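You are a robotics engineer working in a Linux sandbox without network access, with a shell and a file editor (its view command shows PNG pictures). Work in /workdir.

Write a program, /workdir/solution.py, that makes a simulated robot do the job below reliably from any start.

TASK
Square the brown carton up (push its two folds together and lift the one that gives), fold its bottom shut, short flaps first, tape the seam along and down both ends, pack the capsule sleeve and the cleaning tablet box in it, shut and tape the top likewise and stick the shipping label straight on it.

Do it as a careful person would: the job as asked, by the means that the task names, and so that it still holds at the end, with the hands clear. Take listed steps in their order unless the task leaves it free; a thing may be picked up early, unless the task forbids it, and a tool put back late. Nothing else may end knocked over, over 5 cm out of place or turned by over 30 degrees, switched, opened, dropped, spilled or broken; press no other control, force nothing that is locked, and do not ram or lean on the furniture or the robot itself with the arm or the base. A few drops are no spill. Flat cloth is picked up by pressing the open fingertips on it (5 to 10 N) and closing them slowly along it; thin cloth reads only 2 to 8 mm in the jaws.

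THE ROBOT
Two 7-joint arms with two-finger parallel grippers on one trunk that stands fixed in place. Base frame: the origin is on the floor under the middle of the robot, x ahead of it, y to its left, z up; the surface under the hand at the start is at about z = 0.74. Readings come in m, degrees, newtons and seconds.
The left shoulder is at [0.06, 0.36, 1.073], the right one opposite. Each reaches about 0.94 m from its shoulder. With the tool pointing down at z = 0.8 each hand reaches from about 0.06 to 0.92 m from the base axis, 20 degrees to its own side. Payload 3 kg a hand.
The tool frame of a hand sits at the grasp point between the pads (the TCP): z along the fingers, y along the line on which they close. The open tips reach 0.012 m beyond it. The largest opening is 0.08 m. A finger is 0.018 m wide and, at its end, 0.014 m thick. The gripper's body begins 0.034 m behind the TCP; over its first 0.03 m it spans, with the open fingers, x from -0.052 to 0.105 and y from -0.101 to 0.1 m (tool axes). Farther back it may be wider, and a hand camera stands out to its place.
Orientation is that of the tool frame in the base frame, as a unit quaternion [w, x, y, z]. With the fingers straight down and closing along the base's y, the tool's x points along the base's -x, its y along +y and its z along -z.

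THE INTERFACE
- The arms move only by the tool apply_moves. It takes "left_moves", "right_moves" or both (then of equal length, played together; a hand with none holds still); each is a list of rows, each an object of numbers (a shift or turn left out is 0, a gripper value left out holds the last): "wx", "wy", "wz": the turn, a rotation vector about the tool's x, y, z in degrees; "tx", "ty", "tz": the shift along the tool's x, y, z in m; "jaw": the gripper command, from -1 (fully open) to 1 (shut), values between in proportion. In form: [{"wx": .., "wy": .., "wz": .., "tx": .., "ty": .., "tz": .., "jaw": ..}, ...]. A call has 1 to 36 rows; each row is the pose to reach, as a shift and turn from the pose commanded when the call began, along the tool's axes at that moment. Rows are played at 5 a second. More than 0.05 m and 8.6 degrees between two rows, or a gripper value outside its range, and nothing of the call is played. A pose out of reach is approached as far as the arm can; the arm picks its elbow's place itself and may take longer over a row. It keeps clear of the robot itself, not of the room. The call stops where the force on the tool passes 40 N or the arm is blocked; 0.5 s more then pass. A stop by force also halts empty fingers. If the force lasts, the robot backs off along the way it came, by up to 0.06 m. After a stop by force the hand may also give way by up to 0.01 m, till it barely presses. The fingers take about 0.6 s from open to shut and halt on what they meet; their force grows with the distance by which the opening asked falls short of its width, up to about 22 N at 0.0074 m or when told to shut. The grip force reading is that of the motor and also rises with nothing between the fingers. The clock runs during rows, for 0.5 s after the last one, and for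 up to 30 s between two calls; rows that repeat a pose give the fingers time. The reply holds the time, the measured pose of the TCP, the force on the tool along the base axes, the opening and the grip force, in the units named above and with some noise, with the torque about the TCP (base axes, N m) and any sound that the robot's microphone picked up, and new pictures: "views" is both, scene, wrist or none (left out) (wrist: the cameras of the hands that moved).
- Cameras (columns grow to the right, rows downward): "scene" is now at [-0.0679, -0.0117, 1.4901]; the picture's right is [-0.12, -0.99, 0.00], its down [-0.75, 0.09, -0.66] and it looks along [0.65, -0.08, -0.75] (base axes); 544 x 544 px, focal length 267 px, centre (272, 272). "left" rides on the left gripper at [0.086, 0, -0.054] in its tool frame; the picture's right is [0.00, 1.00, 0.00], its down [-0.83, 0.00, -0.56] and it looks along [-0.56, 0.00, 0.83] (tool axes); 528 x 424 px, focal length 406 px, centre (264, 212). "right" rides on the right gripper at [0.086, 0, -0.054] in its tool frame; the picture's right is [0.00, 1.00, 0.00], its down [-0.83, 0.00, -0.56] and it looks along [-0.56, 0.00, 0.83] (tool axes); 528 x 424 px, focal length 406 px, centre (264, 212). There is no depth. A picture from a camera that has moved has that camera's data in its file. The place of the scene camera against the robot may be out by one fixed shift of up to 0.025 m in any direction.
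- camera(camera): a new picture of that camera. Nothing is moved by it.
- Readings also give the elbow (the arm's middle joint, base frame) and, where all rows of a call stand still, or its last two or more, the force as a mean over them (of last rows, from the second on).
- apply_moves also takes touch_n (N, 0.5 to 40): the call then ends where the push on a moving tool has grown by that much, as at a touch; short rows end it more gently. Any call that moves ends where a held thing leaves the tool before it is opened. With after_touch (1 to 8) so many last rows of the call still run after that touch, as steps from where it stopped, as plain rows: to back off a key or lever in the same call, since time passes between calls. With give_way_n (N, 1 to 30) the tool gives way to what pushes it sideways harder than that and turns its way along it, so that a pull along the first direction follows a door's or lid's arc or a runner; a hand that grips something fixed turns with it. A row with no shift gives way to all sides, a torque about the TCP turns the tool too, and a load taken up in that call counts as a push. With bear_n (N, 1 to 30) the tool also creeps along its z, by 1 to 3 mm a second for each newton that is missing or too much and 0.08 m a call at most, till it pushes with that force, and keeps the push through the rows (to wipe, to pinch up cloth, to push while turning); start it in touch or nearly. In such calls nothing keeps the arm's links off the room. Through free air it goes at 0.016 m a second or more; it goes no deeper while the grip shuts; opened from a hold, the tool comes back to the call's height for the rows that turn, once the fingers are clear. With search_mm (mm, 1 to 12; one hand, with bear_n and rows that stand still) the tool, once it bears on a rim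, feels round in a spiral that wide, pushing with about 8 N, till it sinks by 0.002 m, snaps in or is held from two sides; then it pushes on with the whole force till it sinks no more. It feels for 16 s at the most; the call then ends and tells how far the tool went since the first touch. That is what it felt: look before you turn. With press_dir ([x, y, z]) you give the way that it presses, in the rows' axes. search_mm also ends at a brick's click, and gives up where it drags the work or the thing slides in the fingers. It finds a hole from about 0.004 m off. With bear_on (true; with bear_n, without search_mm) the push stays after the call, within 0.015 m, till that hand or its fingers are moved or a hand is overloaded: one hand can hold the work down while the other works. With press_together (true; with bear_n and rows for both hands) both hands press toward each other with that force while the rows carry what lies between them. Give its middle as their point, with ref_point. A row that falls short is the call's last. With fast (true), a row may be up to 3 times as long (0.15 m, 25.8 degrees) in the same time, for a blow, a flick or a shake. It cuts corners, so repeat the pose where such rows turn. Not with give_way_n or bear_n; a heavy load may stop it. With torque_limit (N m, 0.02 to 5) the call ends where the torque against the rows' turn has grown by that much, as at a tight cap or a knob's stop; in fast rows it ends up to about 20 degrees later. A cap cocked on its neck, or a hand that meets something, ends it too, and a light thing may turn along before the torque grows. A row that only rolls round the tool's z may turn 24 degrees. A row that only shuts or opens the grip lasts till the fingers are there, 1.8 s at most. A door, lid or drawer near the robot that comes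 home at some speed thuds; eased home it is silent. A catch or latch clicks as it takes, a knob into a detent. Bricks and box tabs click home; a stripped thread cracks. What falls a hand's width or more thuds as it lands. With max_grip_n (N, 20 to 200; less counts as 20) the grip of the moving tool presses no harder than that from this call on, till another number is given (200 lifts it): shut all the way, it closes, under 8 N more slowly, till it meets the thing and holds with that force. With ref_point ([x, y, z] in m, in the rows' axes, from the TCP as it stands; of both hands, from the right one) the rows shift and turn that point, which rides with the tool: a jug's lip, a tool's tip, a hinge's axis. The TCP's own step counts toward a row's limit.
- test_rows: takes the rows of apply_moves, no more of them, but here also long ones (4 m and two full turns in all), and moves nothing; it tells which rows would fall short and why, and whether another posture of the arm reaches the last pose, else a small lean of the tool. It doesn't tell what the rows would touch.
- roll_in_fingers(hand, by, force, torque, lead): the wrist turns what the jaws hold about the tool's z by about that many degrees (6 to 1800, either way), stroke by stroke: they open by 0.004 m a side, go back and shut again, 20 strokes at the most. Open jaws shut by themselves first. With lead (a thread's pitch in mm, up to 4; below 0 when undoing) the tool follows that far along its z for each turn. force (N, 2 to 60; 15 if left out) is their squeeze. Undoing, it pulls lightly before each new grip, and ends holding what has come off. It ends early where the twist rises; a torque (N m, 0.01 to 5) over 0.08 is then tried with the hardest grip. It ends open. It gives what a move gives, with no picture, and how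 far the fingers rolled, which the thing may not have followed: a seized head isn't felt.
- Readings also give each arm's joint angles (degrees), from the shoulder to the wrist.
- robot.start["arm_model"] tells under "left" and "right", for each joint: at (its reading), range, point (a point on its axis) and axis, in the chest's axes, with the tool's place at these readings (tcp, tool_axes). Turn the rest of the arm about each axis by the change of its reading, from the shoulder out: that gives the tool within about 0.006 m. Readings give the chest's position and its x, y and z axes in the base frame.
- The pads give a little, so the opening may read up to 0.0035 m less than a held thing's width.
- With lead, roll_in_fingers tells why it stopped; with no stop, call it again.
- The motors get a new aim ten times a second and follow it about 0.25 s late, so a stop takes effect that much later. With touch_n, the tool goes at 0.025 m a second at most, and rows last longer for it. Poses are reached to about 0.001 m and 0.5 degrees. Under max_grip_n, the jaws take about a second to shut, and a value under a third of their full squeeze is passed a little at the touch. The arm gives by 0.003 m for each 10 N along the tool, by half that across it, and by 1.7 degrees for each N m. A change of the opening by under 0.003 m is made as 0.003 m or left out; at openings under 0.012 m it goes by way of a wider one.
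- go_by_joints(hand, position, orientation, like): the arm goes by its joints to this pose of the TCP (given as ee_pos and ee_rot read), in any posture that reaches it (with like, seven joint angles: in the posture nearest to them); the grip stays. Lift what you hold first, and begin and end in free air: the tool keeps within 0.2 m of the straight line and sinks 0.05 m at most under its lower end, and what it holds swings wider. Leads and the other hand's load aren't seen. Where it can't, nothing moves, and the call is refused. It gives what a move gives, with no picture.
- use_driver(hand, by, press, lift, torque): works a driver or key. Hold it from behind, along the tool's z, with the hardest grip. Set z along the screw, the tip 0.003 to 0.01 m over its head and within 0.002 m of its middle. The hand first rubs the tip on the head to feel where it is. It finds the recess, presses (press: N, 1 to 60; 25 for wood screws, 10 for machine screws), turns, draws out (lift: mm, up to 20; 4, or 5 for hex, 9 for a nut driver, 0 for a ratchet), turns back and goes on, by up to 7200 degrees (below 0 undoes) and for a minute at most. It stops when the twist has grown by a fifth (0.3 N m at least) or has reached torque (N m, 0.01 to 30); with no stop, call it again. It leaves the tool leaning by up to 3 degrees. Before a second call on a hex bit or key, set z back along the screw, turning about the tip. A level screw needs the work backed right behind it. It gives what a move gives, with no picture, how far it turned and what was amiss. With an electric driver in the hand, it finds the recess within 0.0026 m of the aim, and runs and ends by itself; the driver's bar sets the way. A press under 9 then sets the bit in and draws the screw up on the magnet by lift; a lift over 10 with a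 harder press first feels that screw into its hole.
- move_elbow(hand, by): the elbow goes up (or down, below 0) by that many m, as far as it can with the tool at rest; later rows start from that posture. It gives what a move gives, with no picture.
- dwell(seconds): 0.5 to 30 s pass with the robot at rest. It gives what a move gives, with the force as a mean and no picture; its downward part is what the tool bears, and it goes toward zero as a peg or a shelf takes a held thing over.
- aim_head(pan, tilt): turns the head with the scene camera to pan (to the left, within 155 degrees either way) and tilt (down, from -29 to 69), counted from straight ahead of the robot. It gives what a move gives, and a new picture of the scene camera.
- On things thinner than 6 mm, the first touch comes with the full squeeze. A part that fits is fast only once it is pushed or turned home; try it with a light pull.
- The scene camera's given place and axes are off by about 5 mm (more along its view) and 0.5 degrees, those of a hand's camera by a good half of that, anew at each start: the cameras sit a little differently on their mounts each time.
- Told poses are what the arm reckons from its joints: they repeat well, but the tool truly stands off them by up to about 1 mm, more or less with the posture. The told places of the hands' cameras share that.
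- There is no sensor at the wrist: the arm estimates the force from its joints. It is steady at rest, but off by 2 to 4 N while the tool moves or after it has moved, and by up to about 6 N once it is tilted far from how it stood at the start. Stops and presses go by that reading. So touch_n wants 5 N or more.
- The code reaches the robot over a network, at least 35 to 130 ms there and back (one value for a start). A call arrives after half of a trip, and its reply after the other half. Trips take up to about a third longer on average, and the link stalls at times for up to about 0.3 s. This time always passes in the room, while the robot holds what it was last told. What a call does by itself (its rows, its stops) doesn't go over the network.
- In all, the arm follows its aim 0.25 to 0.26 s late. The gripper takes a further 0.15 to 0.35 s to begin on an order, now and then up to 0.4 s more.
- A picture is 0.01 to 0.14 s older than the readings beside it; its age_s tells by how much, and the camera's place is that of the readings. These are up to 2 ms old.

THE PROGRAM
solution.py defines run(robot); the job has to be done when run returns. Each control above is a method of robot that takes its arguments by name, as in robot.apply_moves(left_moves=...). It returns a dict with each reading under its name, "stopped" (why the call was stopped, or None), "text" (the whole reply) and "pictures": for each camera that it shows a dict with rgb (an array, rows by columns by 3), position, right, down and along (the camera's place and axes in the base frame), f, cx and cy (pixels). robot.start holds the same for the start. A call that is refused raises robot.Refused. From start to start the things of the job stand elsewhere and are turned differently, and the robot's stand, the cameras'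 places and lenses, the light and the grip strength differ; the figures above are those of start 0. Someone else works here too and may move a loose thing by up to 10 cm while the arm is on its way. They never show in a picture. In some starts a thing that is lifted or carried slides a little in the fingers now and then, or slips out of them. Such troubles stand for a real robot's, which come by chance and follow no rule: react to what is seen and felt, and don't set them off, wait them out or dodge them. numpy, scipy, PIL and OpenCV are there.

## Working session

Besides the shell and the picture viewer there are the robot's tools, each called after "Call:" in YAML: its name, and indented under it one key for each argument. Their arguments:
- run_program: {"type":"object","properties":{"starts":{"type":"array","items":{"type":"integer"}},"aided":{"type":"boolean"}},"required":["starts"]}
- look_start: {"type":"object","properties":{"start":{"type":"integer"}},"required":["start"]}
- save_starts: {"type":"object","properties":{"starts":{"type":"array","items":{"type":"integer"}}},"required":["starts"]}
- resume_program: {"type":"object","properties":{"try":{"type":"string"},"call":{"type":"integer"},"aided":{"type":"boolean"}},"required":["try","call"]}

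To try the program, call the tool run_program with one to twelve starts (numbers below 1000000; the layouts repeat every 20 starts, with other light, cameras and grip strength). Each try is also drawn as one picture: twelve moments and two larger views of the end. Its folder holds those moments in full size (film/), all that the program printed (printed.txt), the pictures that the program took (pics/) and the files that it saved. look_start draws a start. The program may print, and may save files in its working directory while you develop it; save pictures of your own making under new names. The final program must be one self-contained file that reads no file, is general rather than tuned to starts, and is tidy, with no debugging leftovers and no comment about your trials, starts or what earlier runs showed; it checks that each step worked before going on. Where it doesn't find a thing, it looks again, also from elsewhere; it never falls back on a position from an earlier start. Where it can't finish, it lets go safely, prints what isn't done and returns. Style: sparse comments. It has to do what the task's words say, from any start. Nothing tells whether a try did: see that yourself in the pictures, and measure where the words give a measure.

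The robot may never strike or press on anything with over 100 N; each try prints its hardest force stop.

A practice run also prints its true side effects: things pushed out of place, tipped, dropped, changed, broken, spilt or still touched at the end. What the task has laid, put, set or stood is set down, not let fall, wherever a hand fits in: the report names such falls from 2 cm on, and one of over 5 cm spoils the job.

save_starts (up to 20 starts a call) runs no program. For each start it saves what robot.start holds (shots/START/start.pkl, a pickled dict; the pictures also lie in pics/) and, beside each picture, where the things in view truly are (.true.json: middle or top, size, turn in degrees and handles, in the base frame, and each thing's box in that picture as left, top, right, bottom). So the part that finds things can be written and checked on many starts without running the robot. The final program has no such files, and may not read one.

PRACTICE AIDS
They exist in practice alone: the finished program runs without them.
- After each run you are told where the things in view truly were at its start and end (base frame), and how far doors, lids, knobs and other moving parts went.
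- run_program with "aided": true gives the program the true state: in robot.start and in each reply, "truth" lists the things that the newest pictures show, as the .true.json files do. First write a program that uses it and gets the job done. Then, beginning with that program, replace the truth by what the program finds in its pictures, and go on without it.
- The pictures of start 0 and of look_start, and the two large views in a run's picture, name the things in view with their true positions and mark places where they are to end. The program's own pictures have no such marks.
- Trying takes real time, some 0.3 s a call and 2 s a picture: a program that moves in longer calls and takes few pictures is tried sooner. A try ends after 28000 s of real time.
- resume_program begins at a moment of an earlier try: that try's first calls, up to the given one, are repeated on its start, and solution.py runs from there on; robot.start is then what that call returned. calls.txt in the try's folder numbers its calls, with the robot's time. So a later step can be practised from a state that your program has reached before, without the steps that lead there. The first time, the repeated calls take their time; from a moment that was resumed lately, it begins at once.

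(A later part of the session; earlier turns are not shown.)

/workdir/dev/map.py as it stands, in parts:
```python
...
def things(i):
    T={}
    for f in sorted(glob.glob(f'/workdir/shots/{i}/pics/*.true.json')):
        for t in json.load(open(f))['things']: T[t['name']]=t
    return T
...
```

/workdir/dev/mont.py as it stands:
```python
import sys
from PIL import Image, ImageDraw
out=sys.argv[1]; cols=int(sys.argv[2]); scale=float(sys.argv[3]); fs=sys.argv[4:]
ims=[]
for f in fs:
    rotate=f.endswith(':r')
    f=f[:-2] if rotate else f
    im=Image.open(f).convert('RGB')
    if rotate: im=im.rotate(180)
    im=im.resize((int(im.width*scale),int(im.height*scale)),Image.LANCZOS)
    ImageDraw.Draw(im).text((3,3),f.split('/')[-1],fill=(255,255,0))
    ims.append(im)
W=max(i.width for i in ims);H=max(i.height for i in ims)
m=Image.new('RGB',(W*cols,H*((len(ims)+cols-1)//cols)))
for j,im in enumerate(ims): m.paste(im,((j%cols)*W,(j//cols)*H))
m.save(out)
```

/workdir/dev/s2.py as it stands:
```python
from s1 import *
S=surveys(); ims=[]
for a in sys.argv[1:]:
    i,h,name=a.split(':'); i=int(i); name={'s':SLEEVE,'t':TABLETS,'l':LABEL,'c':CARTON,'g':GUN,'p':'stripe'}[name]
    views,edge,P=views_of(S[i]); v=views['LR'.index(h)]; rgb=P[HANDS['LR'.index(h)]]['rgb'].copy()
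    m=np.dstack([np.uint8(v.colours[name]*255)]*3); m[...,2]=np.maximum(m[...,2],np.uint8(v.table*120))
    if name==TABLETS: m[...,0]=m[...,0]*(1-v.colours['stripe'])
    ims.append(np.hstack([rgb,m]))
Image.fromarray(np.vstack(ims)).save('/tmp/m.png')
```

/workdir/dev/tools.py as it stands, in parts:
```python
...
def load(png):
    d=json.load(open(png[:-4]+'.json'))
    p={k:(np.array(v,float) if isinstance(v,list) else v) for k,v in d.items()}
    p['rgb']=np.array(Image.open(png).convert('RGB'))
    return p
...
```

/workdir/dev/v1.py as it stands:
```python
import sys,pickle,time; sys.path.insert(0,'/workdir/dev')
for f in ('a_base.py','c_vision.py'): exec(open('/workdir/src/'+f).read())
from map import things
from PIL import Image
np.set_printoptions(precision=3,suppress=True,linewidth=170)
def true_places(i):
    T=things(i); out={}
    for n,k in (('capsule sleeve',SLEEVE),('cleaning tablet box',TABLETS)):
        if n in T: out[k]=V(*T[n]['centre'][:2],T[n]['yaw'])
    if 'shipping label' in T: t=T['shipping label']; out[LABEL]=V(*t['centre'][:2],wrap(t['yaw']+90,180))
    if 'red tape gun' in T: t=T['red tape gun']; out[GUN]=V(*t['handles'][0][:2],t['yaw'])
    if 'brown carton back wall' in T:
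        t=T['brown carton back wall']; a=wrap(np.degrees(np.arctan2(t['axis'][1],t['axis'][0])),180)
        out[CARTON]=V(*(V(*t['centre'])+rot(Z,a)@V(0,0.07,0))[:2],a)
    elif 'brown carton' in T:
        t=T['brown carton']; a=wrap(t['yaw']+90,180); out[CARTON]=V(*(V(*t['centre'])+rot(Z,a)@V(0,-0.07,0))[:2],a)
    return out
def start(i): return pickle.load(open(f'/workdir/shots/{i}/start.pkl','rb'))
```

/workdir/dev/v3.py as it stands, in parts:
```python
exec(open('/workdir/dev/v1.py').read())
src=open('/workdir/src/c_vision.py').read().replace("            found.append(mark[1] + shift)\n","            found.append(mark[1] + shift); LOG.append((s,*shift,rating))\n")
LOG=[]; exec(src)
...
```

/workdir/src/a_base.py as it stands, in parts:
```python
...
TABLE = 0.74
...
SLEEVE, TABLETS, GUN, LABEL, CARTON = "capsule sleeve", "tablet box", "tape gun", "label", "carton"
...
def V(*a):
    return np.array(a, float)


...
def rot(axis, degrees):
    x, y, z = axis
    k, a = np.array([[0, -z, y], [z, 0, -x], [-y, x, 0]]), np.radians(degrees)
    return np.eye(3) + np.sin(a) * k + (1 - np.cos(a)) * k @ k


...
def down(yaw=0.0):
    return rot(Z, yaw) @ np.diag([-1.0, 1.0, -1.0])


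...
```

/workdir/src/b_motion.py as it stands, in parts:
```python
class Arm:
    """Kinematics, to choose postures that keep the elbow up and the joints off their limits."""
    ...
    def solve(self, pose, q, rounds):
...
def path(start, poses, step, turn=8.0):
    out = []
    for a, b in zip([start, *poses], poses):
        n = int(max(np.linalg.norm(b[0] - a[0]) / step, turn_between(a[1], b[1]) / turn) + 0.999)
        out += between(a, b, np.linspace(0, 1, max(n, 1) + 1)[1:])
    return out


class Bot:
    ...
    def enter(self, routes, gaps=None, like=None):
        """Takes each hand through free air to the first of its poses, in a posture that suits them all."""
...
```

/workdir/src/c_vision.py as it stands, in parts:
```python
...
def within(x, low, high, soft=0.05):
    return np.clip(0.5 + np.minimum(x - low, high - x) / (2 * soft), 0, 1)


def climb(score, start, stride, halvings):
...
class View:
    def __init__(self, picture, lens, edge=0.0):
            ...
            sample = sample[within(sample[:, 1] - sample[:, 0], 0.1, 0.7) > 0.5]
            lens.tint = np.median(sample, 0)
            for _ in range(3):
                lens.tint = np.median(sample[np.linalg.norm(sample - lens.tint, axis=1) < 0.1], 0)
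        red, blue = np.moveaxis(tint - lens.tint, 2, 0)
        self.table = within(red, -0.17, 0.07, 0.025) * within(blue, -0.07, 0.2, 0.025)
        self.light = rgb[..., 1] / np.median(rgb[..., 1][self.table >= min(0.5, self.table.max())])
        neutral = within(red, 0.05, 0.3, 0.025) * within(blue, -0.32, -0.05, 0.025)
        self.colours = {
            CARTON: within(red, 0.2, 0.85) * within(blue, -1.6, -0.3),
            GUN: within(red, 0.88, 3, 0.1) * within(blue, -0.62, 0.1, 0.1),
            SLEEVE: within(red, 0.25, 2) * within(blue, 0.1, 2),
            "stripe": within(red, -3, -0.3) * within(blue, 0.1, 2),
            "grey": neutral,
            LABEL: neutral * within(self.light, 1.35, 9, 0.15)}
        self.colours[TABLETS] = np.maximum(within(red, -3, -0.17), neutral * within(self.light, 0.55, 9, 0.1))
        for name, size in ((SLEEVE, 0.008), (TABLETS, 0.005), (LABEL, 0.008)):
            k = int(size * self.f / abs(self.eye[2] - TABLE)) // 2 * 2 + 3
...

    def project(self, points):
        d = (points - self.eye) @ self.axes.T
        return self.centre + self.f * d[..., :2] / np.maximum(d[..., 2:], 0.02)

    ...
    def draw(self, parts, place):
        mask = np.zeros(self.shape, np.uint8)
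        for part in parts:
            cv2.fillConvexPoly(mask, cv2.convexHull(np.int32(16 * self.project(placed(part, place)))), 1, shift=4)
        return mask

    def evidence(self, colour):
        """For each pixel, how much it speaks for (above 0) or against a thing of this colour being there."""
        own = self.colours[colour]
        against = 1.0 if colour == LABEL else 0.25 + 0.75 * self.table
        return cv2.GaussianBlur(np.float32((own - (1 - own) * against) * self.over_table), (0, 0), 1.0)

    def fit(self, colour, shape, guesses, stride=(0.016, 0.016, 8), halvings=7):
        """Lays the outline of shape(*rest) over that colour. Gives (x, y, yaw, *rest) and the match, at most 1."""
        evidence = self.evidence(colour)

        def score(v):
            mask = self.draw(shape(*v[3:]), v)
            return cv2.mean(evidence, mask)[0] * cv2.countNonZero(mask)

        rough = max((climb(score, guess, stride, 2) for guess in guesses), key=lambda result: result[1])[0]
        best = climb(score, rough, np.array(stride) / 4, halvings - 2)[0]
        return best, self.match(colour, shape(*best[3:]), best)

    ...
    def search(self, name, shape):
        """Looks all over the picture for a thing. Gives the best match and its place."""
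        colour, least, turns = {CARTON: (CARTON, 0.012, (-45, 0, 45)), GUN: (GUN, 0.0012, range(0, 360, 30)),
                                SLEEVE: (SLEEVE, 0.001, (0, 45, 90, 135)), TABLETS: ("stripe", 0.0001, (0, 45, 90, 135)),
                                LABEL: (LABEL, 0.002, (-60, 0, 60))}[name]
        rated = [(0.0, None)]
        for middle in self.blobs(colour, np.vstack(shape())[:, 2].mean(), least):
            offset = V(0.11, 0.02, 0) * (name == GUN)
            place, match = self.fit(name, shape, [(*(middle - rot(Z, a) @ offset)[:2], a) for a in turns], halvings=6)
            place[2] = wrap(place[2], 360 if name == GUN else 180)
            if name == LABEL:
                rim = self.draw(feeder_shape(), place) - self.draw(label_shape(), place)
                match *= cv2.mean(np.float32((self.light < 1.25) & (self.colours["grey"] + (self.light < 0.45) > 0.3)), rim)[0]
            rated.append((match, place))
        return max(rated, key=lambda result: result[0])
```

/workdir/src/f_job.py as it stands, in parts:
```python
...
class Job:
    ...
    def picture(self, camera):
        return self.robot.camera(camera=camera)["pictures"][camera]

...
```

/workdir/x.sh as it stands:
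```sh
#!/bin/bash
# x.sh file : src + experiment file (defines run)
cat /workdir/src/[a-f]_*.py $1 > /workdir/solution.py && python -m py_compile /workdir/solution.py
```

Call:
resume_program:
  try: "077_start5"
  call: 8
  aided: true

```text
start 5: the program ran to its end; ended at 13 s after 1 calls; force stops 0; side effects: none; picture: runs/078_start5/film.png
truly, at the start (base frame, m): capsule sleeve middle [0.49, 0.011, 0.76], turned -178.0 degrees; brown carton inside top [0.38, -0.151, 0.813], turned -84.0 degrees; cleaning tablet box middle [0.643, -0.125, 0.757], turned -69.0 degrees; shipping label middle [0.685, 0.177, 0.815], turned -102.0 degrees; brown carton back top flap middle [0.524, -0.277, 0.751], turned to 0.0 degrees (shut 90.0, open 0.0); brown carton back wall middle [0.438, -0.286, 0.751], turned to 178.0 degrees (shut 90.0, open 0.0); red tape gun middle [0.494, -0.471, 0.769], turned 2.0 degrees; long dark post middle [0.615, 0.355, 0.832], turned -90.0 degrees; brown carton back bottom flap middle [0.352, -0.294, 0.751], turned to 0.0 degrees (shut 90.0, open 0.0); label feeder middle [0.711, 0.171, 0.777], turned -102.0 degrees; long dark post middle [0.615, 0.405, 0.832], turned -90.0 degrees; brown carton front top flap middle [0.51, -0.138, 0.742], turned to 0.0 degrees (shut 90.0, open 0.0); brown carton left top flap middle [0.503, -0.108, 0.748], turned to 0.0 degrees (shut 90.0, open 0.0); brown carton left wall middle [0.421, -0.116, 0.748], turned to 2.0 degrees (shut 90.0, open 0.0); brown carton front bottom flap middle [0.338, -0.155, 0.742], turned to 0.0 degrees (shut 90.0, open 0.0); short pale post middle [0.615, 0.455, 0.818], turned -90.0 degrees
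truly, at the end (base frame, m): capsule sleeve middle [0.49, 0.011, 0.76], turned -178.0 degrees; brown carton inside top [0.38, -0.151, 0.813], turned -84.0 degrees; cleaning tablet box middle [0.643, -0.125, 0.757], turned -69.0 degrees; shipping label middle [0.685, 0.177, 0.815], turned -102.0 degrees; brown carton left top flap middle [0.503, -0.108, 0.748], turned to 0.0 degrees (shut 90.0, open 0.0); brown carton front top flap middle [0.51, -0.138, 0.742], turned to 0.0 degrees (shut 90.0, open 0.0); brown carton left wall middle [0.421, -0.116, 0.748], turned to 2.0 degrees (shut 90.0, open 0.0)
truly, parts that move: brown carton back top flap turns from 90 (shut) to 0 (open) degrees: 0 at the start, 0 to 0 on the way, 0 at the end; brown carton back wall turns from 90 (shut) to 0 (open) degrees: 178 at the start, 178 to 178 on the way, 178 at the end; brown carton back bottom flap turns from 90 (shut) to 0 (open) degrees: 0 at the start, 0 to 0 on the way, 0 at the end; brown carton front top flap turns from 90 (shut) to 0 (open) degrees: 0 at the start, 0 to 0 on the way, 0 at the end; brown carton left top flap turns from 90 (shut) to 0 (open) degrees: 0 at the start, 0 to 0 on the way, 0 at the end; brown carton left wall turns from 90 (shut) to 0 (open) degrees: 2 at the start, 2 to 2 on the way, 2 at the end; brown carton front bottom flap turns from 90 (shut) to 0 (open) degrees: 0 at the start, 0 to 0 on the way, 0 at the end
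the arm was stopped: stopped in row 9 (right hand): the arm was blocked (hand on something outside); the commanded pose is now the measured one
time_s: 13.3
left_ee_pos: [0.35, 0.2704, 1.2503]
left_ee_rot: [-0.103, 0.104, 0.989, 0.008]
left_contact_force: [0.0, 0.2, -0.6]
left_ft_torque: [-0.06, -0.1, 0.01]
left_finger_gap: 0.08
left_finger_force: 0.1
left_joint angles: [11.0, -36.6, 3.5, 124.7, 2.8, 103.7, 2.0]
left_elbow: [-0.061, 0.378, 1.3759]
right_ee_pos: [0.5065, -0.1413, 1.1805]
right_ee_rot: [-0.123, -0.039, 0.99, 0.053]
right_contact_force: [0.7, -0.7, -0.4]
right_ft_torque: [0.01, -0.04, 0.16]
right_finger_gap: 0.08
right_finger_force: 0.1
right_joint angles: [7.9, -4.6, 13.3, 106.2, 11.4, 90.0, 15.4]
right_elbow: [0.111, -0.3342, 1.3939]
left joints allow a turn about the tool's z of: [300.0, -210.0]
right joints allow a turn about the tool's z of: [100.0, -220.0]
the right wrist leant on something, up to 80 N
chest position: [-0.0001, -0.0001, 1.0732]
chest axes: [[1.0, 0.0, 0.0], [0.0, 1.0, 0.0], [0.0, 0.0, 1.0]]
h
```

```bash
cd /workdir && python dev/mont.py /tmp/m.png 2 1 runs/077_start5/pics/000_scene.png runs/077_start5/pics/013_scene.png && cat runs/077_start5/pics/013_scene.json | tr -d '\n '; echo; for i in $(seq 0 19); do python - <<EOF
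import pickle,numpy as np
s=pickle.load(open('shots/$i/start.pkl','rb')); p=s['pictures']['scene']
print($i,np.round(p['position'],2),np.round(p['along'],2),np.round(s['left_ee_pos'],2),np.round(s['right_ee_pos'],2),np.round(s['chest position'],3))
EOF
done
```

```text
{"position":[-0.0698,-0.0035,1.4883],"right":[-0.0301,-0.9995,-0.0005],"down":[-0.7642,0.0233,-0.6446],"along":[0.6443,-0.019,-0.7645],"f":209.8,"cx":272.0,"cy":272.0,"age_s":0.018}
0 [-0.07 -0.01  1.49] [ 0.65 -0.08 -0.75] [0.48 0.07 1.02] [ 0.6  -0.34  1.  ] [0.    0.    1.073]
1 [-0.08  0.01  1.47] [ 0.48  0.05 -0.87] [0.53 0.3  1.02] [ 0.62 -0.11  1.05] [-0.    -0.     1.073]
2 [-0.08  0.    1.48] [ 0.54  0.02 -0.84] [0.49 0.   1.06] [ 0.5  -0.4   0.99] [-0.    -0.     1.073]
3 [-0.06 -0.    1.5 ] [ 0.7  -0.03 -0.71] [0.53 0.25 1.02] [ 0.62 -0.18  1.06] [0.    0.    1.073]
4 [-0.08 -0.    1.48] [ 0.55 -0.01 -0.83] [0.6  0.27 0.99] [ 0.51 -0.21  1.08] [ 0.    -0.     1.073]
5 [-0.07 -0.    1.49] [ 0.64 -0.02 -0.77] [0.64 0.22 1.07] [ 0.49 -0.34  0.99] [-0.    -0.     1.073]
6 [-0.08  0.    1.48] [ 0.54  0.01 -0.84] [0.52 0.15 1.07] [ 0.5  -0.24  1.03] [-0.    -0.     1.073]
7 [-0.08  0.01  1.47] [ 0.51  0.06 -0.86] [0.52 0.21 0.99] [ 0.54 -0.36  0.99] [ 0.    -0.     1.073]
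8 [-0.08  0.01  1.47] [ 0.5   0.09 -0.86] [0.58 0.31 1.03] [ 0.66 -0.17  1.04] [0.    0.    1.073]
9 [-0.07 -0.    1.48] [ 0.59 -0.   -0.81] [0.57 0.19 1.03] [ 0.63 -0.26  1.02] [ 0.    -0.     1.073]
10 [-0.06 -0.01  1.5 ] [ 0.72 -0.07 -0.69] [0.57 0.23 1.08] [ 0.59 -0.28  1.02] [-0.    -0.     1.073]
11 [-0.08  0.01  1.48] [ 0.57  0.03 -0.82] [0.63 0.18 1.04] [ 0.6  -0.26  1.  ] [0.    0.    1.073]
12 [-0.07 -0.01  1.49] [ 0.64 -0.1  -0.76] [0.59 0.25 1.04] [ 0.49 -0.24  1.08] [ 0.    -0.     1.073]
13 [-0.08  0.    1.48] [ 0.57  0.03 -0.82] [0.5  0.18 1.02] [ 0.55 -0.27  1.02] [-0.     0.     1.073]
14 [-0.06 -0.    1.51] [ 0.77 -0.01 -0.63] [0.64 0.27 1.  ] [ 0.53 -0.23  1.07] [0.    0.    1.073]
15 [-0.08 -0.01  1.48] [ 0.54 -0.06 -0.84] [0.56 0.12 1.01] [ 0.52 -0.27  1.07] [ 0.    -0.     1.073]
16 [-0.08 -0.    1.48] [ 0.54 -0.01 -0.84] [0.6  0.29 0.98] [ 0.54 -0.15  1.01] [ 0.    -0.     1.073]
17 [-0.06  0.02  1.5 ] [ 0.72  0.14 -0.67] [0.48 0.27 1.01] [ 0.64 -0.25  1.03] [0.    0.    1.073]
18 [-0.06 -0.02  1.5 ] [ 0.72 -0.15 -0.68] [0.59 0.12 0.98] [ 0.51 -0.24  0.99] [0.    0.    1.073]
19 [-0.07  0.01  1.49] [ 0.66  0.09 -0.74] [0.53 0.24 1.  ] [ 0.61 -0.22  1.04] [ 0.    -0.     1.073]
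```

View /tmp/m.png

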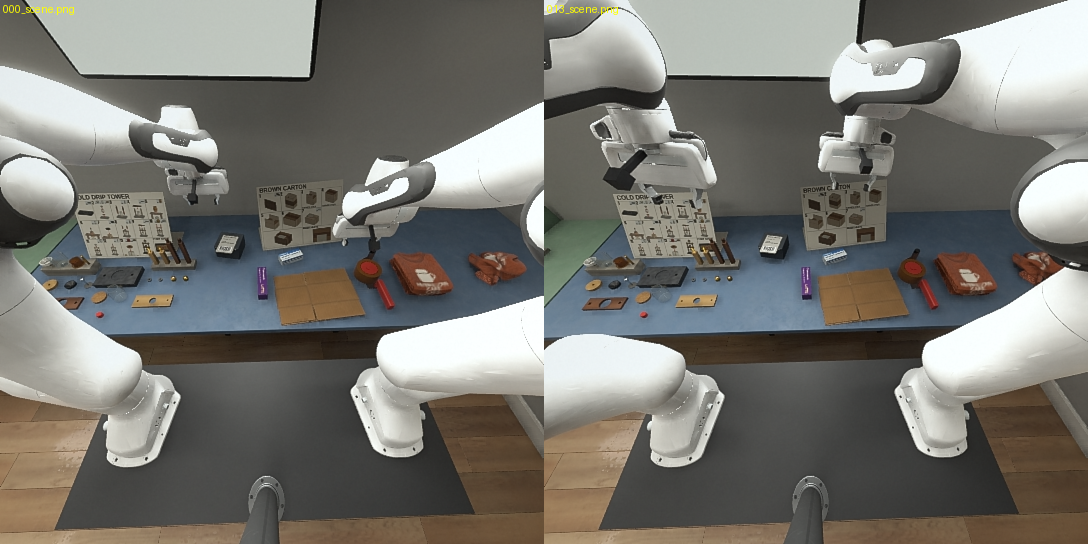

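```bash
cd /workdir && cat > /tmp/e.py <<'EOF'
def run(robot):
    robot.aim_head(pan=0, tilt=-5)
    robot.aim_head(pan=50, tilt=-15)
    robot.aim_head(pan=-50, tilt=-15)
EOF
./x.sh /tmp/e.py
```

```text
(no output)
```

Call:
run_program:
  starts: [5,4]
  aided: true

```text
start 5: the program ran to its end; ended at 6 s after 3 calls; force stops 0; side effects: none; picture: runs/079_start5/film.png
truly, at the start (base frame, m): capsule sleeve middle [0.49, 0.011, 0.76], turned -178.0 degrees; brown carton inside top [0.38, -0.151, 0.813], turned -84.0 degrees; cleaning tablet box middle [0.643, -0.125, 0.757], turned -69.0 degrees; shipping label middle [0.685, 0.177, 0.815], turned -102.0 degrees; brown carton back top flap middle [0.524, -0.277, 0.751], turned to 0.0 degrees (shut 90.0, open 0.0); brown carton back wall middle [0.438, -0.286, 0.751], turned to 178.0 degrees (shut 90.0, open 0.0); red tape gun middle [0.494, -0.471, 0.769], turned 2.0 degrees; long dark post middle [0.615, 0.355, 0.832], turned -90.0 degrees; brown carton back bottom flap middle [0.352, -0.294, 0.751], turned to 0.0 degrees (shut 90.0, open 0.0); label feeder middle [0.711, 0.171, 0.777], turned -102.0 degrees; long dark post middle [0.615, 0.405, 0.832], turned -90.0 degrees; brown carton front top flap middle [0.51, -0.138, 0.742], turned to 0.0 degrees (shut 90.0, open 0.0); brown carton left top flap middle [0.503, -0.108, 0.748], turned to 0.0 degrees (shut 90.0, open 0.0); brown carton left wall middle [0.421, -0.116, 0.748], turned to 2.0 degrees (shut 90.0, open 0.0); brown carton front bottom flap middle [0.338, -0.155, 0.742], turned to 0.0 degrees (shut 90.0, open 0.0); short pale post middle [0.615, 0.455, 0.818], turned -90.0 degrees
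truly, at the end (base frame, m): cleaning tablet box middle [0.643, -0.125, 0.757], turned -69.0 degrees; shipping label middle [0.685, 0.177, 0.815], turned -102.0 degrees; brown carton back top flap middle [0.524, -0.277, 0.751], turned to 0.0 degrees (shut 90.0, open 0.0); brown carton back wall middle [0.438, -0.286, 0.751], turned to 178.0 degrees (shut 90.0, open 0.0); red tape gun middle [0.494, -0.471, 0.769], turned 2.0 degrees; long dark post middle [0.615, 0.355, 0.832], turned -90.0 degrees; label feeder middle [0.711, 0.171, 0.777], turned -102.0 degrees; long dark post middle [0.615, 0.405, 0.832], turned -90.0 degrees; brown carton front top flap middle [0.51, -0.138, 0.742], turned to 0.0 degrees (shut 90.0, open 0.0); brown carton left top flap middle [0.503, -0.108, 0.748], turned to 0.0 degrees (shut 90.0, open 0.0); brown carton left wall middle [0.421, -0.116, 0.748], turned to 2.0 degrees (shut 90.0, open 0.0); post rack middle [0.615, 0.43, 0.758], turned -90.0 degrees; leaflet middle [0.831, -0.186, 0.873], turned -82.0 degrees
truly, parts that move: brown carton back top flap turns from 90 (shut) to 0 (open) degrees: 0 at the start, 0 to 0 on the way, 0 at the end; brown carton back wall turns from 90 (shut) to 0 (open) degrees: 178 at the start, 178 to 178 on the way, 178 at the end; brown carton back bottom flap turns from 90 (shut) to 0 (open) degrees: 0 at the start, 0 to 0 on the way, 0 at the end; brown carton front top flap turns from 90 (shut) to 0 (open) degrees: 0 at the start, 0 to 0 on the way, 0 at the end; brown carton left top flap turns from 90 (shut) to 0 (open) degrees: 0 at the start, 0 to 0 on the way, 0 at the end; brown carton left wall turns from 90 (shut) to 0 (open) degrees: 2 at the start, 2 to 2 on the way, 2 at the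 end; brown carton front bottom flap turns from 90 (shut) to 0 (open) degrees: 0 at the start, 0 to 0 on the way, 0 at the end

start 4: the program ran to its end; ended at 6 s after 3 calls; force stops 0; side effects: none; picture: runs/079_start4/film.png
truly, at the start (base frame, m): capsule sleeve middle [0.433, 0.242, 0.76], turned 18.0 degrees; brown carton inside top [0.365, -0.022, 0.813], turned -75.0 degrees; cleaning tablet box middle [0.658, -0.224, 0.757], turned -37.0 degrees; shipping label middle [0.601, 0.171, 0.815], turned -115.0 degrees; long dark post middle [0.615, 0.455, 0.832], turned -90.0 degrees; label feeder middle [0.624, 0.16, 0.777], turned -115.0 degrees; long dark post middle [0.615, 0.505, 0.832], turned -90.0 degrees; brass thumb nut middle [0.535, 0.46, 0.75], turned -90.0 degrees; short pale post middle [0.615, 0.555, 0.818], turned -90.0 degrees; brown carton back top flap middle [0.528, -0.122, 0.751], turned to 0.0 degrees (shut 90.0, open 0.0); brown carton back wall middle [0.445, -0.145, 0.751], turned to 178.0 degrees (shut 90.0, open 0.0); brass thumb nut middle [0.535, 0.515, 0.75], turned -90.0 degrees; post rack middle [0.615, 0.53, 0.758], turned -90.0 degrees; brown carton left top flap middle [0.48, 0.041, 0.748], turned to 0.0 degrees (shut 90.0, open 0.0); red tape gun middle [0.567, -0.374, 0.769], turned -3.0 degrees; brown carton back bottom flap middle [0.361, -0.168, 0.751], turned to 0.0 degrees (shut 90.0, open 0.0)
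truly, at the end (base frame, m): cleaning tablet box middle [0.658, -0.224, 0.757], turned -37.0 degrees; shipping label middle [0.601, 0.171, 0.815], turned -115.0 degrees; long dark post middle [0.615, 0.455, 0.832], turned -90.0 degrees; label feeder middle [0.624, 0.16, 0.777], turned -115.0 degrees; brown carton back top flap middle [0.528, -0.122, 0.751], turned to 0.0 degrees (shut 90.0, open 0.0); brown carton back wall middle [0.445, -0.145, 0.751], turned to 178.0 degrees (shut 90.0, open 0.0); post rack middle [0.615, 0.53, 0.758], turned -90.0 degrees; brown carton left top flap middle [0.48, 0.041, 0.748], turned to 0.0 degrees (shut 90.0, open 0.0); red tape gun middle [0.567, -0.374, 0.769], turned -3.0 degrees; brown carton front top flap middle [0.491, 0.013, 0.742], turned to 0.0 degrees (shut 90.0, open 0.0); leaflet middle [0.85, -0.055, 0.873], turned -84.0 degrees
truly, parts that move: brown carton back top flap turns from 90 (shut) to 0 (open) degrees: 0 at the start, 0 to 0 on the way, 0 at the end; brown carton back wall turns from 90 (shut) to 0 (open) degrees: 178 at the start, 178 to 178 on the way, 178 at the end; brown carton left top flap turns from 90 (shut) to 0 (open) degrees: 0 at the start, 0 to 0 on the way, 0 at the end; brown carton back bottom flap turns from 90 (shut) to 0 (open) degrees: 0 at the start, 0 to 0 on the way, 0 at the end; brown carton front top flap turns from 90 (shut) to 0 (open) degrees: 0 at the start, 0 to 0 on the way, 0 at the end
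```

```bash
cd /workdir && python dev/mont.py /tmp/m.png 3 0.75 runs/079_start5/pics/00[1-3]_scene.png runs/079_start4/pics/00[1-3]_scene.png
```

```text
(no output)
```

View /tmp/m.png

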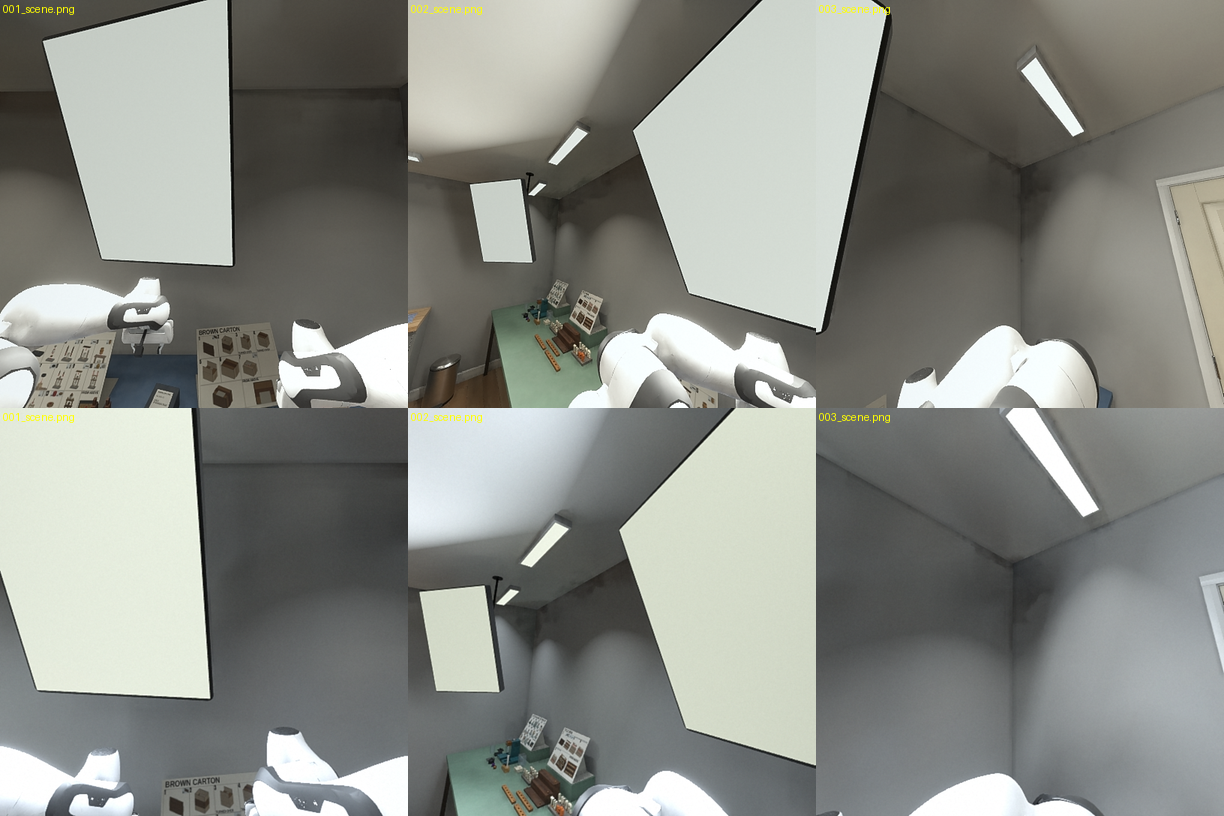

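```bash
cd /workdir && cat > /tmp/t.py <<'EOF'
import json,numpy as np,cv2
from PIL import Image
def corners(f):
    a=np.array(Image.open(f).convert('RGB')).astype(float); m=np.uint8(a.mean(2)>175)
    n,l,st,_=cv2.connectedComponentsWithStats(m); k=1+st[1:,4].argmax()
    c=max(cv2.findContours(np.uint8(l==k),0,2)[0],key=len); return cv2.approxPolyDP(c,4,True)[:,0]
def ray(f,uv,off):
    j=json.load(open(f[:-4]+'.json')); d=np.array(j['along'])+(uv[0]-j['cx'])/j['f']*np.array(j['right'])+(uv[1]-j['cy'])/j['f']*np.array(j['down'])
    return np.array(j['position'])-off,d/np.linalg.norm(d)
def tri(rs):
    A=sum(np.eye(3)-np.outer(d,d) for p,d in rs); b=sum((np.eye(3)-np.outer(d,d))@p for p,d in rs); return np.linalg.solve(A,b)
f5,f4='runs/079_start5/pics/001_scene.png','runs/079_start4/pics/001_scene.png'
c5,c4=corners(f5),corners(f4); print(c5.tolist(),c4.tolist())
def pick(c,t): return c[np.linalg.norm(c-np.array(t)/0.75,axis=1).argmin()]
for t5,t4 in (((234,266),(212,291)),((100,260),(35,282))):
    print(tri([ray(f5,pick(c5,t5),np.zeros(3)),ray(f4,pick(c4,t4),np.array([0,0.1,0]))]).round(3))
print([ray(f5,c,np.zeros(3))[1].round(3) for c in c5], ray(f5,c5[0],0)[0])
EOF
python /tmp/t.py
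python - <<'EOF'
import sys; sys.path.insert(0,'/workdir/dev')
from s1 import *
s=start(5); arm=Arm(s['arm_model']['right'],np.array(s['chest position']))
def links(arm,q):
    r,t,P=np.eye(3),np.zeros(3),[]
    for point,axis,angle in zip(arm.points,arm.axes,np.degrees(q-arm.q0)):
        P.append(r@point+t); sp=r@axis; m=rot(sp,angle); r,t=m@r,m@(t-P[-1])+P[-1]
    return np.array(P)
print(links(arm,np.radians([7.9,-2.6,13.3,103.1,11.0,91.0,15.7])))
arm=Arm(s['arm_model']['left'],np.array(s['chest position']))
print(links(arm,np.radians([11.0,-36.6,3.5,124.7,2.8,103.7,2.0])))
from map import things
for i in range(20):
    T=things(i); print(i,[np.round(T[k]['centre'][:2],3).tolist() for k in T if k=='post rack'],end='; ')
EOF
```

```text
[[302, 0], [271, 1], [57, 55], [136, 344], [309, 353]] [[0, 0], [0, 216], [49, 375], [279, 386], [254, 0]]
[ 0.606 -0.114  1.4  ]
[0.59  0.402 1.43 ]
[array([ 0.538, -0.087,  0.838]), array([0.542, 0.003, 0.841]), array([0.514, 0.58 , 0.632]), array([ 0.828,  0.522, -0.206]), array([ 0.948, -0.163, -0.275])] [-0.0481 -0.      1.5981]
[[ 0.06  -0.36   1.073]
 [ 0.06  -0.36   1.073]
 [ 0.046 -0.362  1.389]
 [ 0.123 -0.332  1.392]
 [ 0.489 -0.19   1.403]
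 [ 0.489 -0.19   1.403]
 [ 0.542 -0.149  1.282]]
[[ 0.06   0.36   1.073]
 [ 0.06   0.36   1.073]
 [-0.125  0.396  1.327]
 [-0.061  0.378  1.376]
 [ 0.308  0.284  1.471]
 [ 0.308  0.284  1.471]
 [ 0.37   0.267  1.348]]
0 []; 1 [[0.565, 0.53]]; 2 []; 3 []; 4 [[0.615, 0.53]]; 5 []; 6 []; 7 []; 8 [[0.615, 0.58]]; 9 [[0.565, 0.48]]; 10 []; 11 []; 12 [[0.665, 0.48]]; 13 []; 14 [[0.615, 0.48]]; 15 []; 16 []; 17 [[0.615, 0.53]]; 18 []; 19 []; 
```

```bash
cd /workdir
cat > /tmp/e.py <<'EOF'
def run(robot):
    job = Job(robot); bot = job.bot
    bot.enter({R: [(V(0.42, -0.45, 1.15), rot(Z, 50) @ rot(Y, -75) @ down())]})
    bot.enter({L: [(V(0.40, 0.12, 1.12), rot(Z, -30) @ rot(Y, -85) @ down())]})
    job.picture(L); job.picture(R); robot.aim_head(pan=0, tilt=10)
EOF
./x.sh /tmp/e.py
```

```text
(no output)
```

Call:
run_program:
  starts: [5]
  aided: true

```text
start 5: the program ran to its end; ended at 12 s after 5 calls; force stops 0; side effects: none; picture: runs/080_start5/film.png
truly, at the start (base frame, m): capsule sleeve middle [0.49, 0.011, 0.76], turned -178.0 degrees; brown carton inside top [0.38, -0.151, 0.813], turned -84.0 degrees; cleaning tablet box middle [0.643, -0.125, 0.757], turned -69.0 degrees; shipping label middle [0.685, 0.177, 0.815], turned -102.0 degrees; brown carton back top flap middle [0.524, -0.277, 0.751], turned to 0.0 degrees (shut 90.0, open 0.0); brown carton back wall middle [0.438, -0.286, 0.751], turned to 178.0 degrees (shut 90.0, open 0.0); red tape gun middle [0.494, -0.471, 0.769], turned 2.0 degrees; long dark post middle [0.615, 0.355, 0.832], turned -90.0 degrees; brown carton back bottom flap middle [0.352, -0.294, 0.751], turned to 0.0 degrees (shut 90.0, open 0.0); label feeder middle [0.711, 0.171, 0.777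], turned -102.0 degrees; long dark post middle [0.615, 0.405, 0.832], turned -90.0 degrees; brown carton front top flap middle [0.51, -0.138, 0.742], turned to 0.0 degrees (shut 90.0, open 0.0); brown carton left top flap middle [0.503, -0.108, 0.748], turned to 0.0 degrees (shut 90.0, open 0.0); brown carton left wall middle [0.421, -0.116, 0.748], turned to 2.0 degrees (shut 90.0, open 0.0); brown carton front bottom flap middle [0.338, -0.155, 0.742], turned to 0.0 degrees (shut 90.0, open 0.0); short pale post middle [0.615, 0.455, 0.818], turned -90.0 degrees
truly, at the end (base frame, m): capsule sleeve middle [0.49, 0.011, 0.76], turned -178.0 degrees; brown carton inside top [0.38, -0.151, 0.813], turned -84.0 degrees; cleaning tablet box middle [0.643, -0.125, 0.757], turned -69.0 degrees; shipping label middle [0.685, 0.177, 0.815], turned -102.0 degrees; red tape gun middle [0.494, -0.471, 0.769], turned 2.0 degrees; brown carton back wall middle [0.438, -0.286, 0.751], turned to 178.0 degrees (shut 90.0, open 0.0); brown carton back bottom flap middle [0.352, -0.294, 0.751], turned to 0.0 degrees (shut 90.0, open 0.0); folded orange t-shirt middle [0.522, -0.685, 0.791], turned -90.0 degrees; brown carton left wall middle [0.421, -0.116, 0.748], turned to 2.0 degrees (shut 90.0, open 0.0); brown carton back top flap middle [0.524, -0.277, 0.751], turned to 0.0 degrees (shut 90.0, open 0.0); brown carton left top flap middle [0.503, -0.108, 0.748], turned to 0.0 degrees (shut 90.0, open 0.0)
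truly, parts that move: brown carton back top flap turns from 90 (shut) to 0 (open) degrees: 0 at the start, 0 to 0 on the way, 0 at the end; brown carton back wall turns from 90 (shut) to 0 (open) degrees: 178 at the start, 178 to 178 on the way, 178 at the end; brown carton back bottom flap turns from 90 (shut) to 0 (open) degrees: 0 at the start, 0 to 0 on the way, 0 at the end; brown carton front top flap turns from 90 (shut) to 0 (open) degrees: 0 at the start, 0 to 0 on the way, 0 at the end; brown carton left top flap turns from 90 (shut) to 0 (open) degrees: 0 at the start, 0 to 0 on the way, 0 at the end; brown carton left wall turns from 90 (shut) to 0 (open) degrees: 2 at the start, 2 to 2 on the way, 2 at the end; brown carton front bottom flap turns from 90 (shut) to 0 (open) degrees: 0 at the start, 0 to 0 on the way, 0 at the end; brown carton left bottom flap turns from 90 (shut) to 0 (open) degrees: 0 at the start, 0 to 0 on the way, 0 at the end
```

```bash
cd /workdir && python dev/mont.py /tmp/m.png 3 0.8 $(ls runs/080_start5/pics/*.png | grep -v 000_); ls runs/080_start5/pics
```

```text
000_left.json
000_left.png
000_right.json
000_right.png
000_scene.json
000_scene.png
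004_left.json
004_left.png
005_right.json
005_right.png
006_scene.json
006_scene.png
```

View /tmp/m.png

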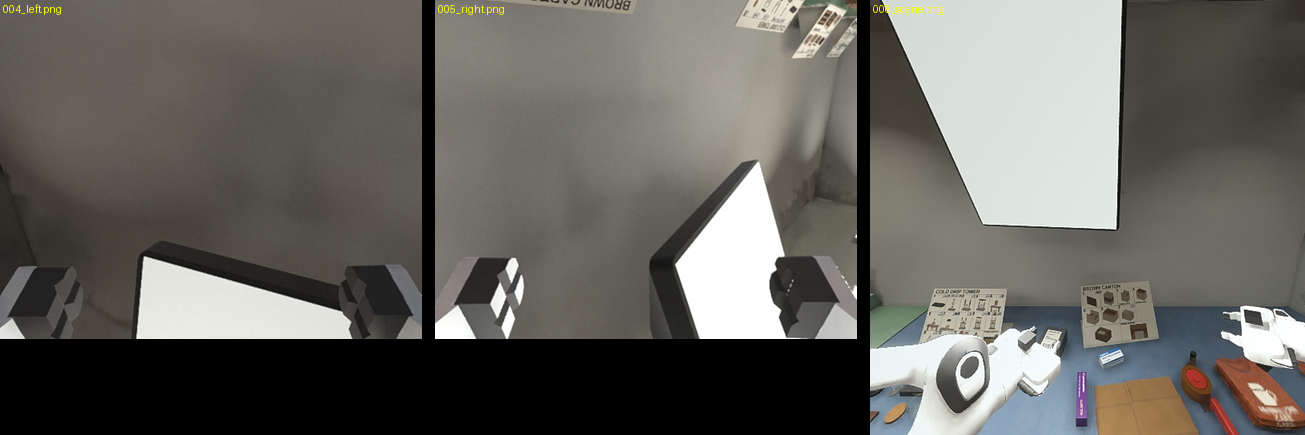

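```bash
cd /workdir && cat >> /tmp/t.py <<'EOF'
print('---')
d='runs/080_start5/pics/'; o=np.zeros(3); k=1/0.8
fl,fr,fs=d+'004_left.png',d+'005_right.png',d+'006_scene.png'
A=[ray(fl,(143*k,257*k),o),ray(fr,((675-435)*k,264*k),o),ray(fs,((1117-870)*k,228*k),o)]
B=[ray(fr,((758-435)*k,161*k),o),ray(fs,((983-870)*k,224*k),o)]
for rs in (A,B):
    p=tri(rs); print(p.round(3),[round(np.linalg.norm(np.cross(p-q,v)),3) for q,v in rs])
print('back corner',tri([ray(fl,(160*k,241*k),o),ray(fr,((650-435)*k,262*k),o)]).round(3))
pa,pb=tri(A),tri(B)
q,v=ray(f5,(57,55),o); t=(pb[1]-q[1])/v[1]; print('upper left',(q+t*v).round(3))
EOF
python /tmp/t.py | tail -5
```

```text
---
[ 0.625 -0.126  1.406] [np.float64(0.006), np.float64(0.004), np.float64(0.005)]
[0.74  0.497 1.401] [np.float64(0.003), np.float64(0.003)]
back corner [ 0.674 -0.138  1.418]
upper left [0.392 0.497 2.14 ]
```

```bash
cd /workdir
python - <<'EOF'
import re
p='/workdir/src/c_vision.py'; s=open(p).read()
old=s[s.index('        self.colours = {\n'):s.index('    def project(self')]
new='''        bright = within(self.light, 1.35, 9, 0.15)
        self.colours = {
            CARTON: within(red, 0.2, 0.85) * within(blue, -1.6, -0.3),
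            GUN: within(red, 0.88, 3, 0.1) * within(blue, -0.62, 0.1, 0.1),
            "purple": within(red, 0.25, 2) * within(blue, 0.1, 2),
            "stripe": within(red, -3, -0.3) * within(blue, 0.1, 2),
            "grey": neutral,
            LABEL: neutral * bright}
        glare = bright * within(red, 0.05, 0.6) * within(blue, -0.28, 2)
        self.colours[SLEEVE] = np.maximum(self.colours["purple"], glare)
        self.colours[TABLETS] = np.maximum(within(red, -3, -0.17), neutral * within(self.light, 0.55, 9, 0.1))
        self.weights = {SLEEVE: 1 - 0.5 * glare, TABLETS: np.maximum(0.15 + 0.85 * bright, within(red, -3, -0.17))}
        for name, size in ((SLEEVE, 0.008), (TABLETS, 0.005), (LABEL, 0.008)):
            k = int(size * self.f / abs(self.eye[2] - TABLE)) // 2 * 2 + 3
            self.colours[name] = cv2.morphologyEx(self.colours[name], cv2.MORPH_CLOSE, np.ones((k, k)))

'''
s=s.replace(old,new)
s=s.replace("np.float32((own - (1 - own) * against) * self.over_table)","np.float32((own * weight - (1 - own) * against) * self.over_table)")
s=s.replace("def evidence(self, colour):","def evidence(self, colour, rough):")
s=s.replace("        own = self.colours[colour]\n        against","        own, weight = self.colours[colour], self.weights.get(colour, 1) if rough else 1\n        against")
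old=s[s.index("        evidence = self.evidence(colour)"):s.index("        return best, self.match")]
new='''        def scorer(evidence):
            def score(v):
                mask = self.draw(shape(*v[3:]), v)
                return cv2.mean(evidence, mask)[0] * cv2.countNonZero(mask)
            return score

        score = scorer(self.evidence(colour, True))
        rough = max((climb(score, guess, stride, 2) for guess in guesses), key=lambda result: result[1])[0]
        best = climb(score, rough, np.array(stride) / 4, halvings - 2)[0]
'''
s=s.replace('SLEEVE: (SLEEVE, 0.001,','SLEEVE: ("purple", 0.0004,')
s=s.replace("def evidence(self, colour, rough):","def evidence(self, colour):").replace(" if rough else 1\n","\n")
open(p,'w').write(s)
EOF
python dev/s1.py; cd dev; python s2.py 0:L:l 10:L:l
```

```text
0 | car R0.73 3 2 0 | tap R0.92 2 -1 0 | lab L0.50 1 0 1 | cap R0.74 7 3 -0 | tab R0.94 5 -1 -1 
1 | car L0.73 4 -1 0 | tap R0.75 -- | lab L0.80 0 2 0 | cap L0.81 2 2 1 | tab R0.91 -1 -1 0 
2 | car R0.97 3 -0 0 | tap R0.83 3 -0 0 | lab L0.79 4 1 -0 | cap R0.90 4 2 0 | tab R0.94 5 1 0 
3 | car R0.74 6 4 1 | tap R0.90 -- | lab L0.77 3 -3 -2 | cap L0.90 4 -4 2 | tab R0.90 5 2 2 
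4 | car L0.73 -0 0 1 | tap R0.91 -1 1 1 | lab L0.73 -1 2 0 | cap L0.73 -0 2 1 | tab R0.87 -0 -0 6 
5 | car R0.96 -1 -4 0 | tap R0.84 -1 -4 1 | lab L0.63 3 2 2 | cap L0.89 3 1 -0 | tab R0.28 136 -61 -6 
6 | car R0.73 -0 -0 0 | tap R0.93 1 -3 0 | lab L0.76 4 -1 0 | cap L0.92 6 -5 0 | tab R0.94 2 -2 -0 
7 | car R0.73 1 5 -0 | tap R0.73 -1 2 -0 | lab L0.81 2 -2 0 | cap R0.91 2 5 -1 | tab L0.52 13 -8 5 
8 | car R0.62 -- | tap R0.88 5 -1 1 | lab L0.74 3 1 0 | cap L0.84 6 -1 0 | tab L0.51 58 10 78 
9 | car R0.73 -1 1 0 | tap R0.83 -1 -2 0 | lab L0.75 0 2 -0 | cap L0.92 0 -1 0 | tab L0.81 3 1 -2 
10 | car R0.73 1 -1 0 | tap R0.86 2 -3 1 | lab L0.46 1 1 0 | cap L0.83 4 -0 -0 | tab R0.90 1 -2 1 
```

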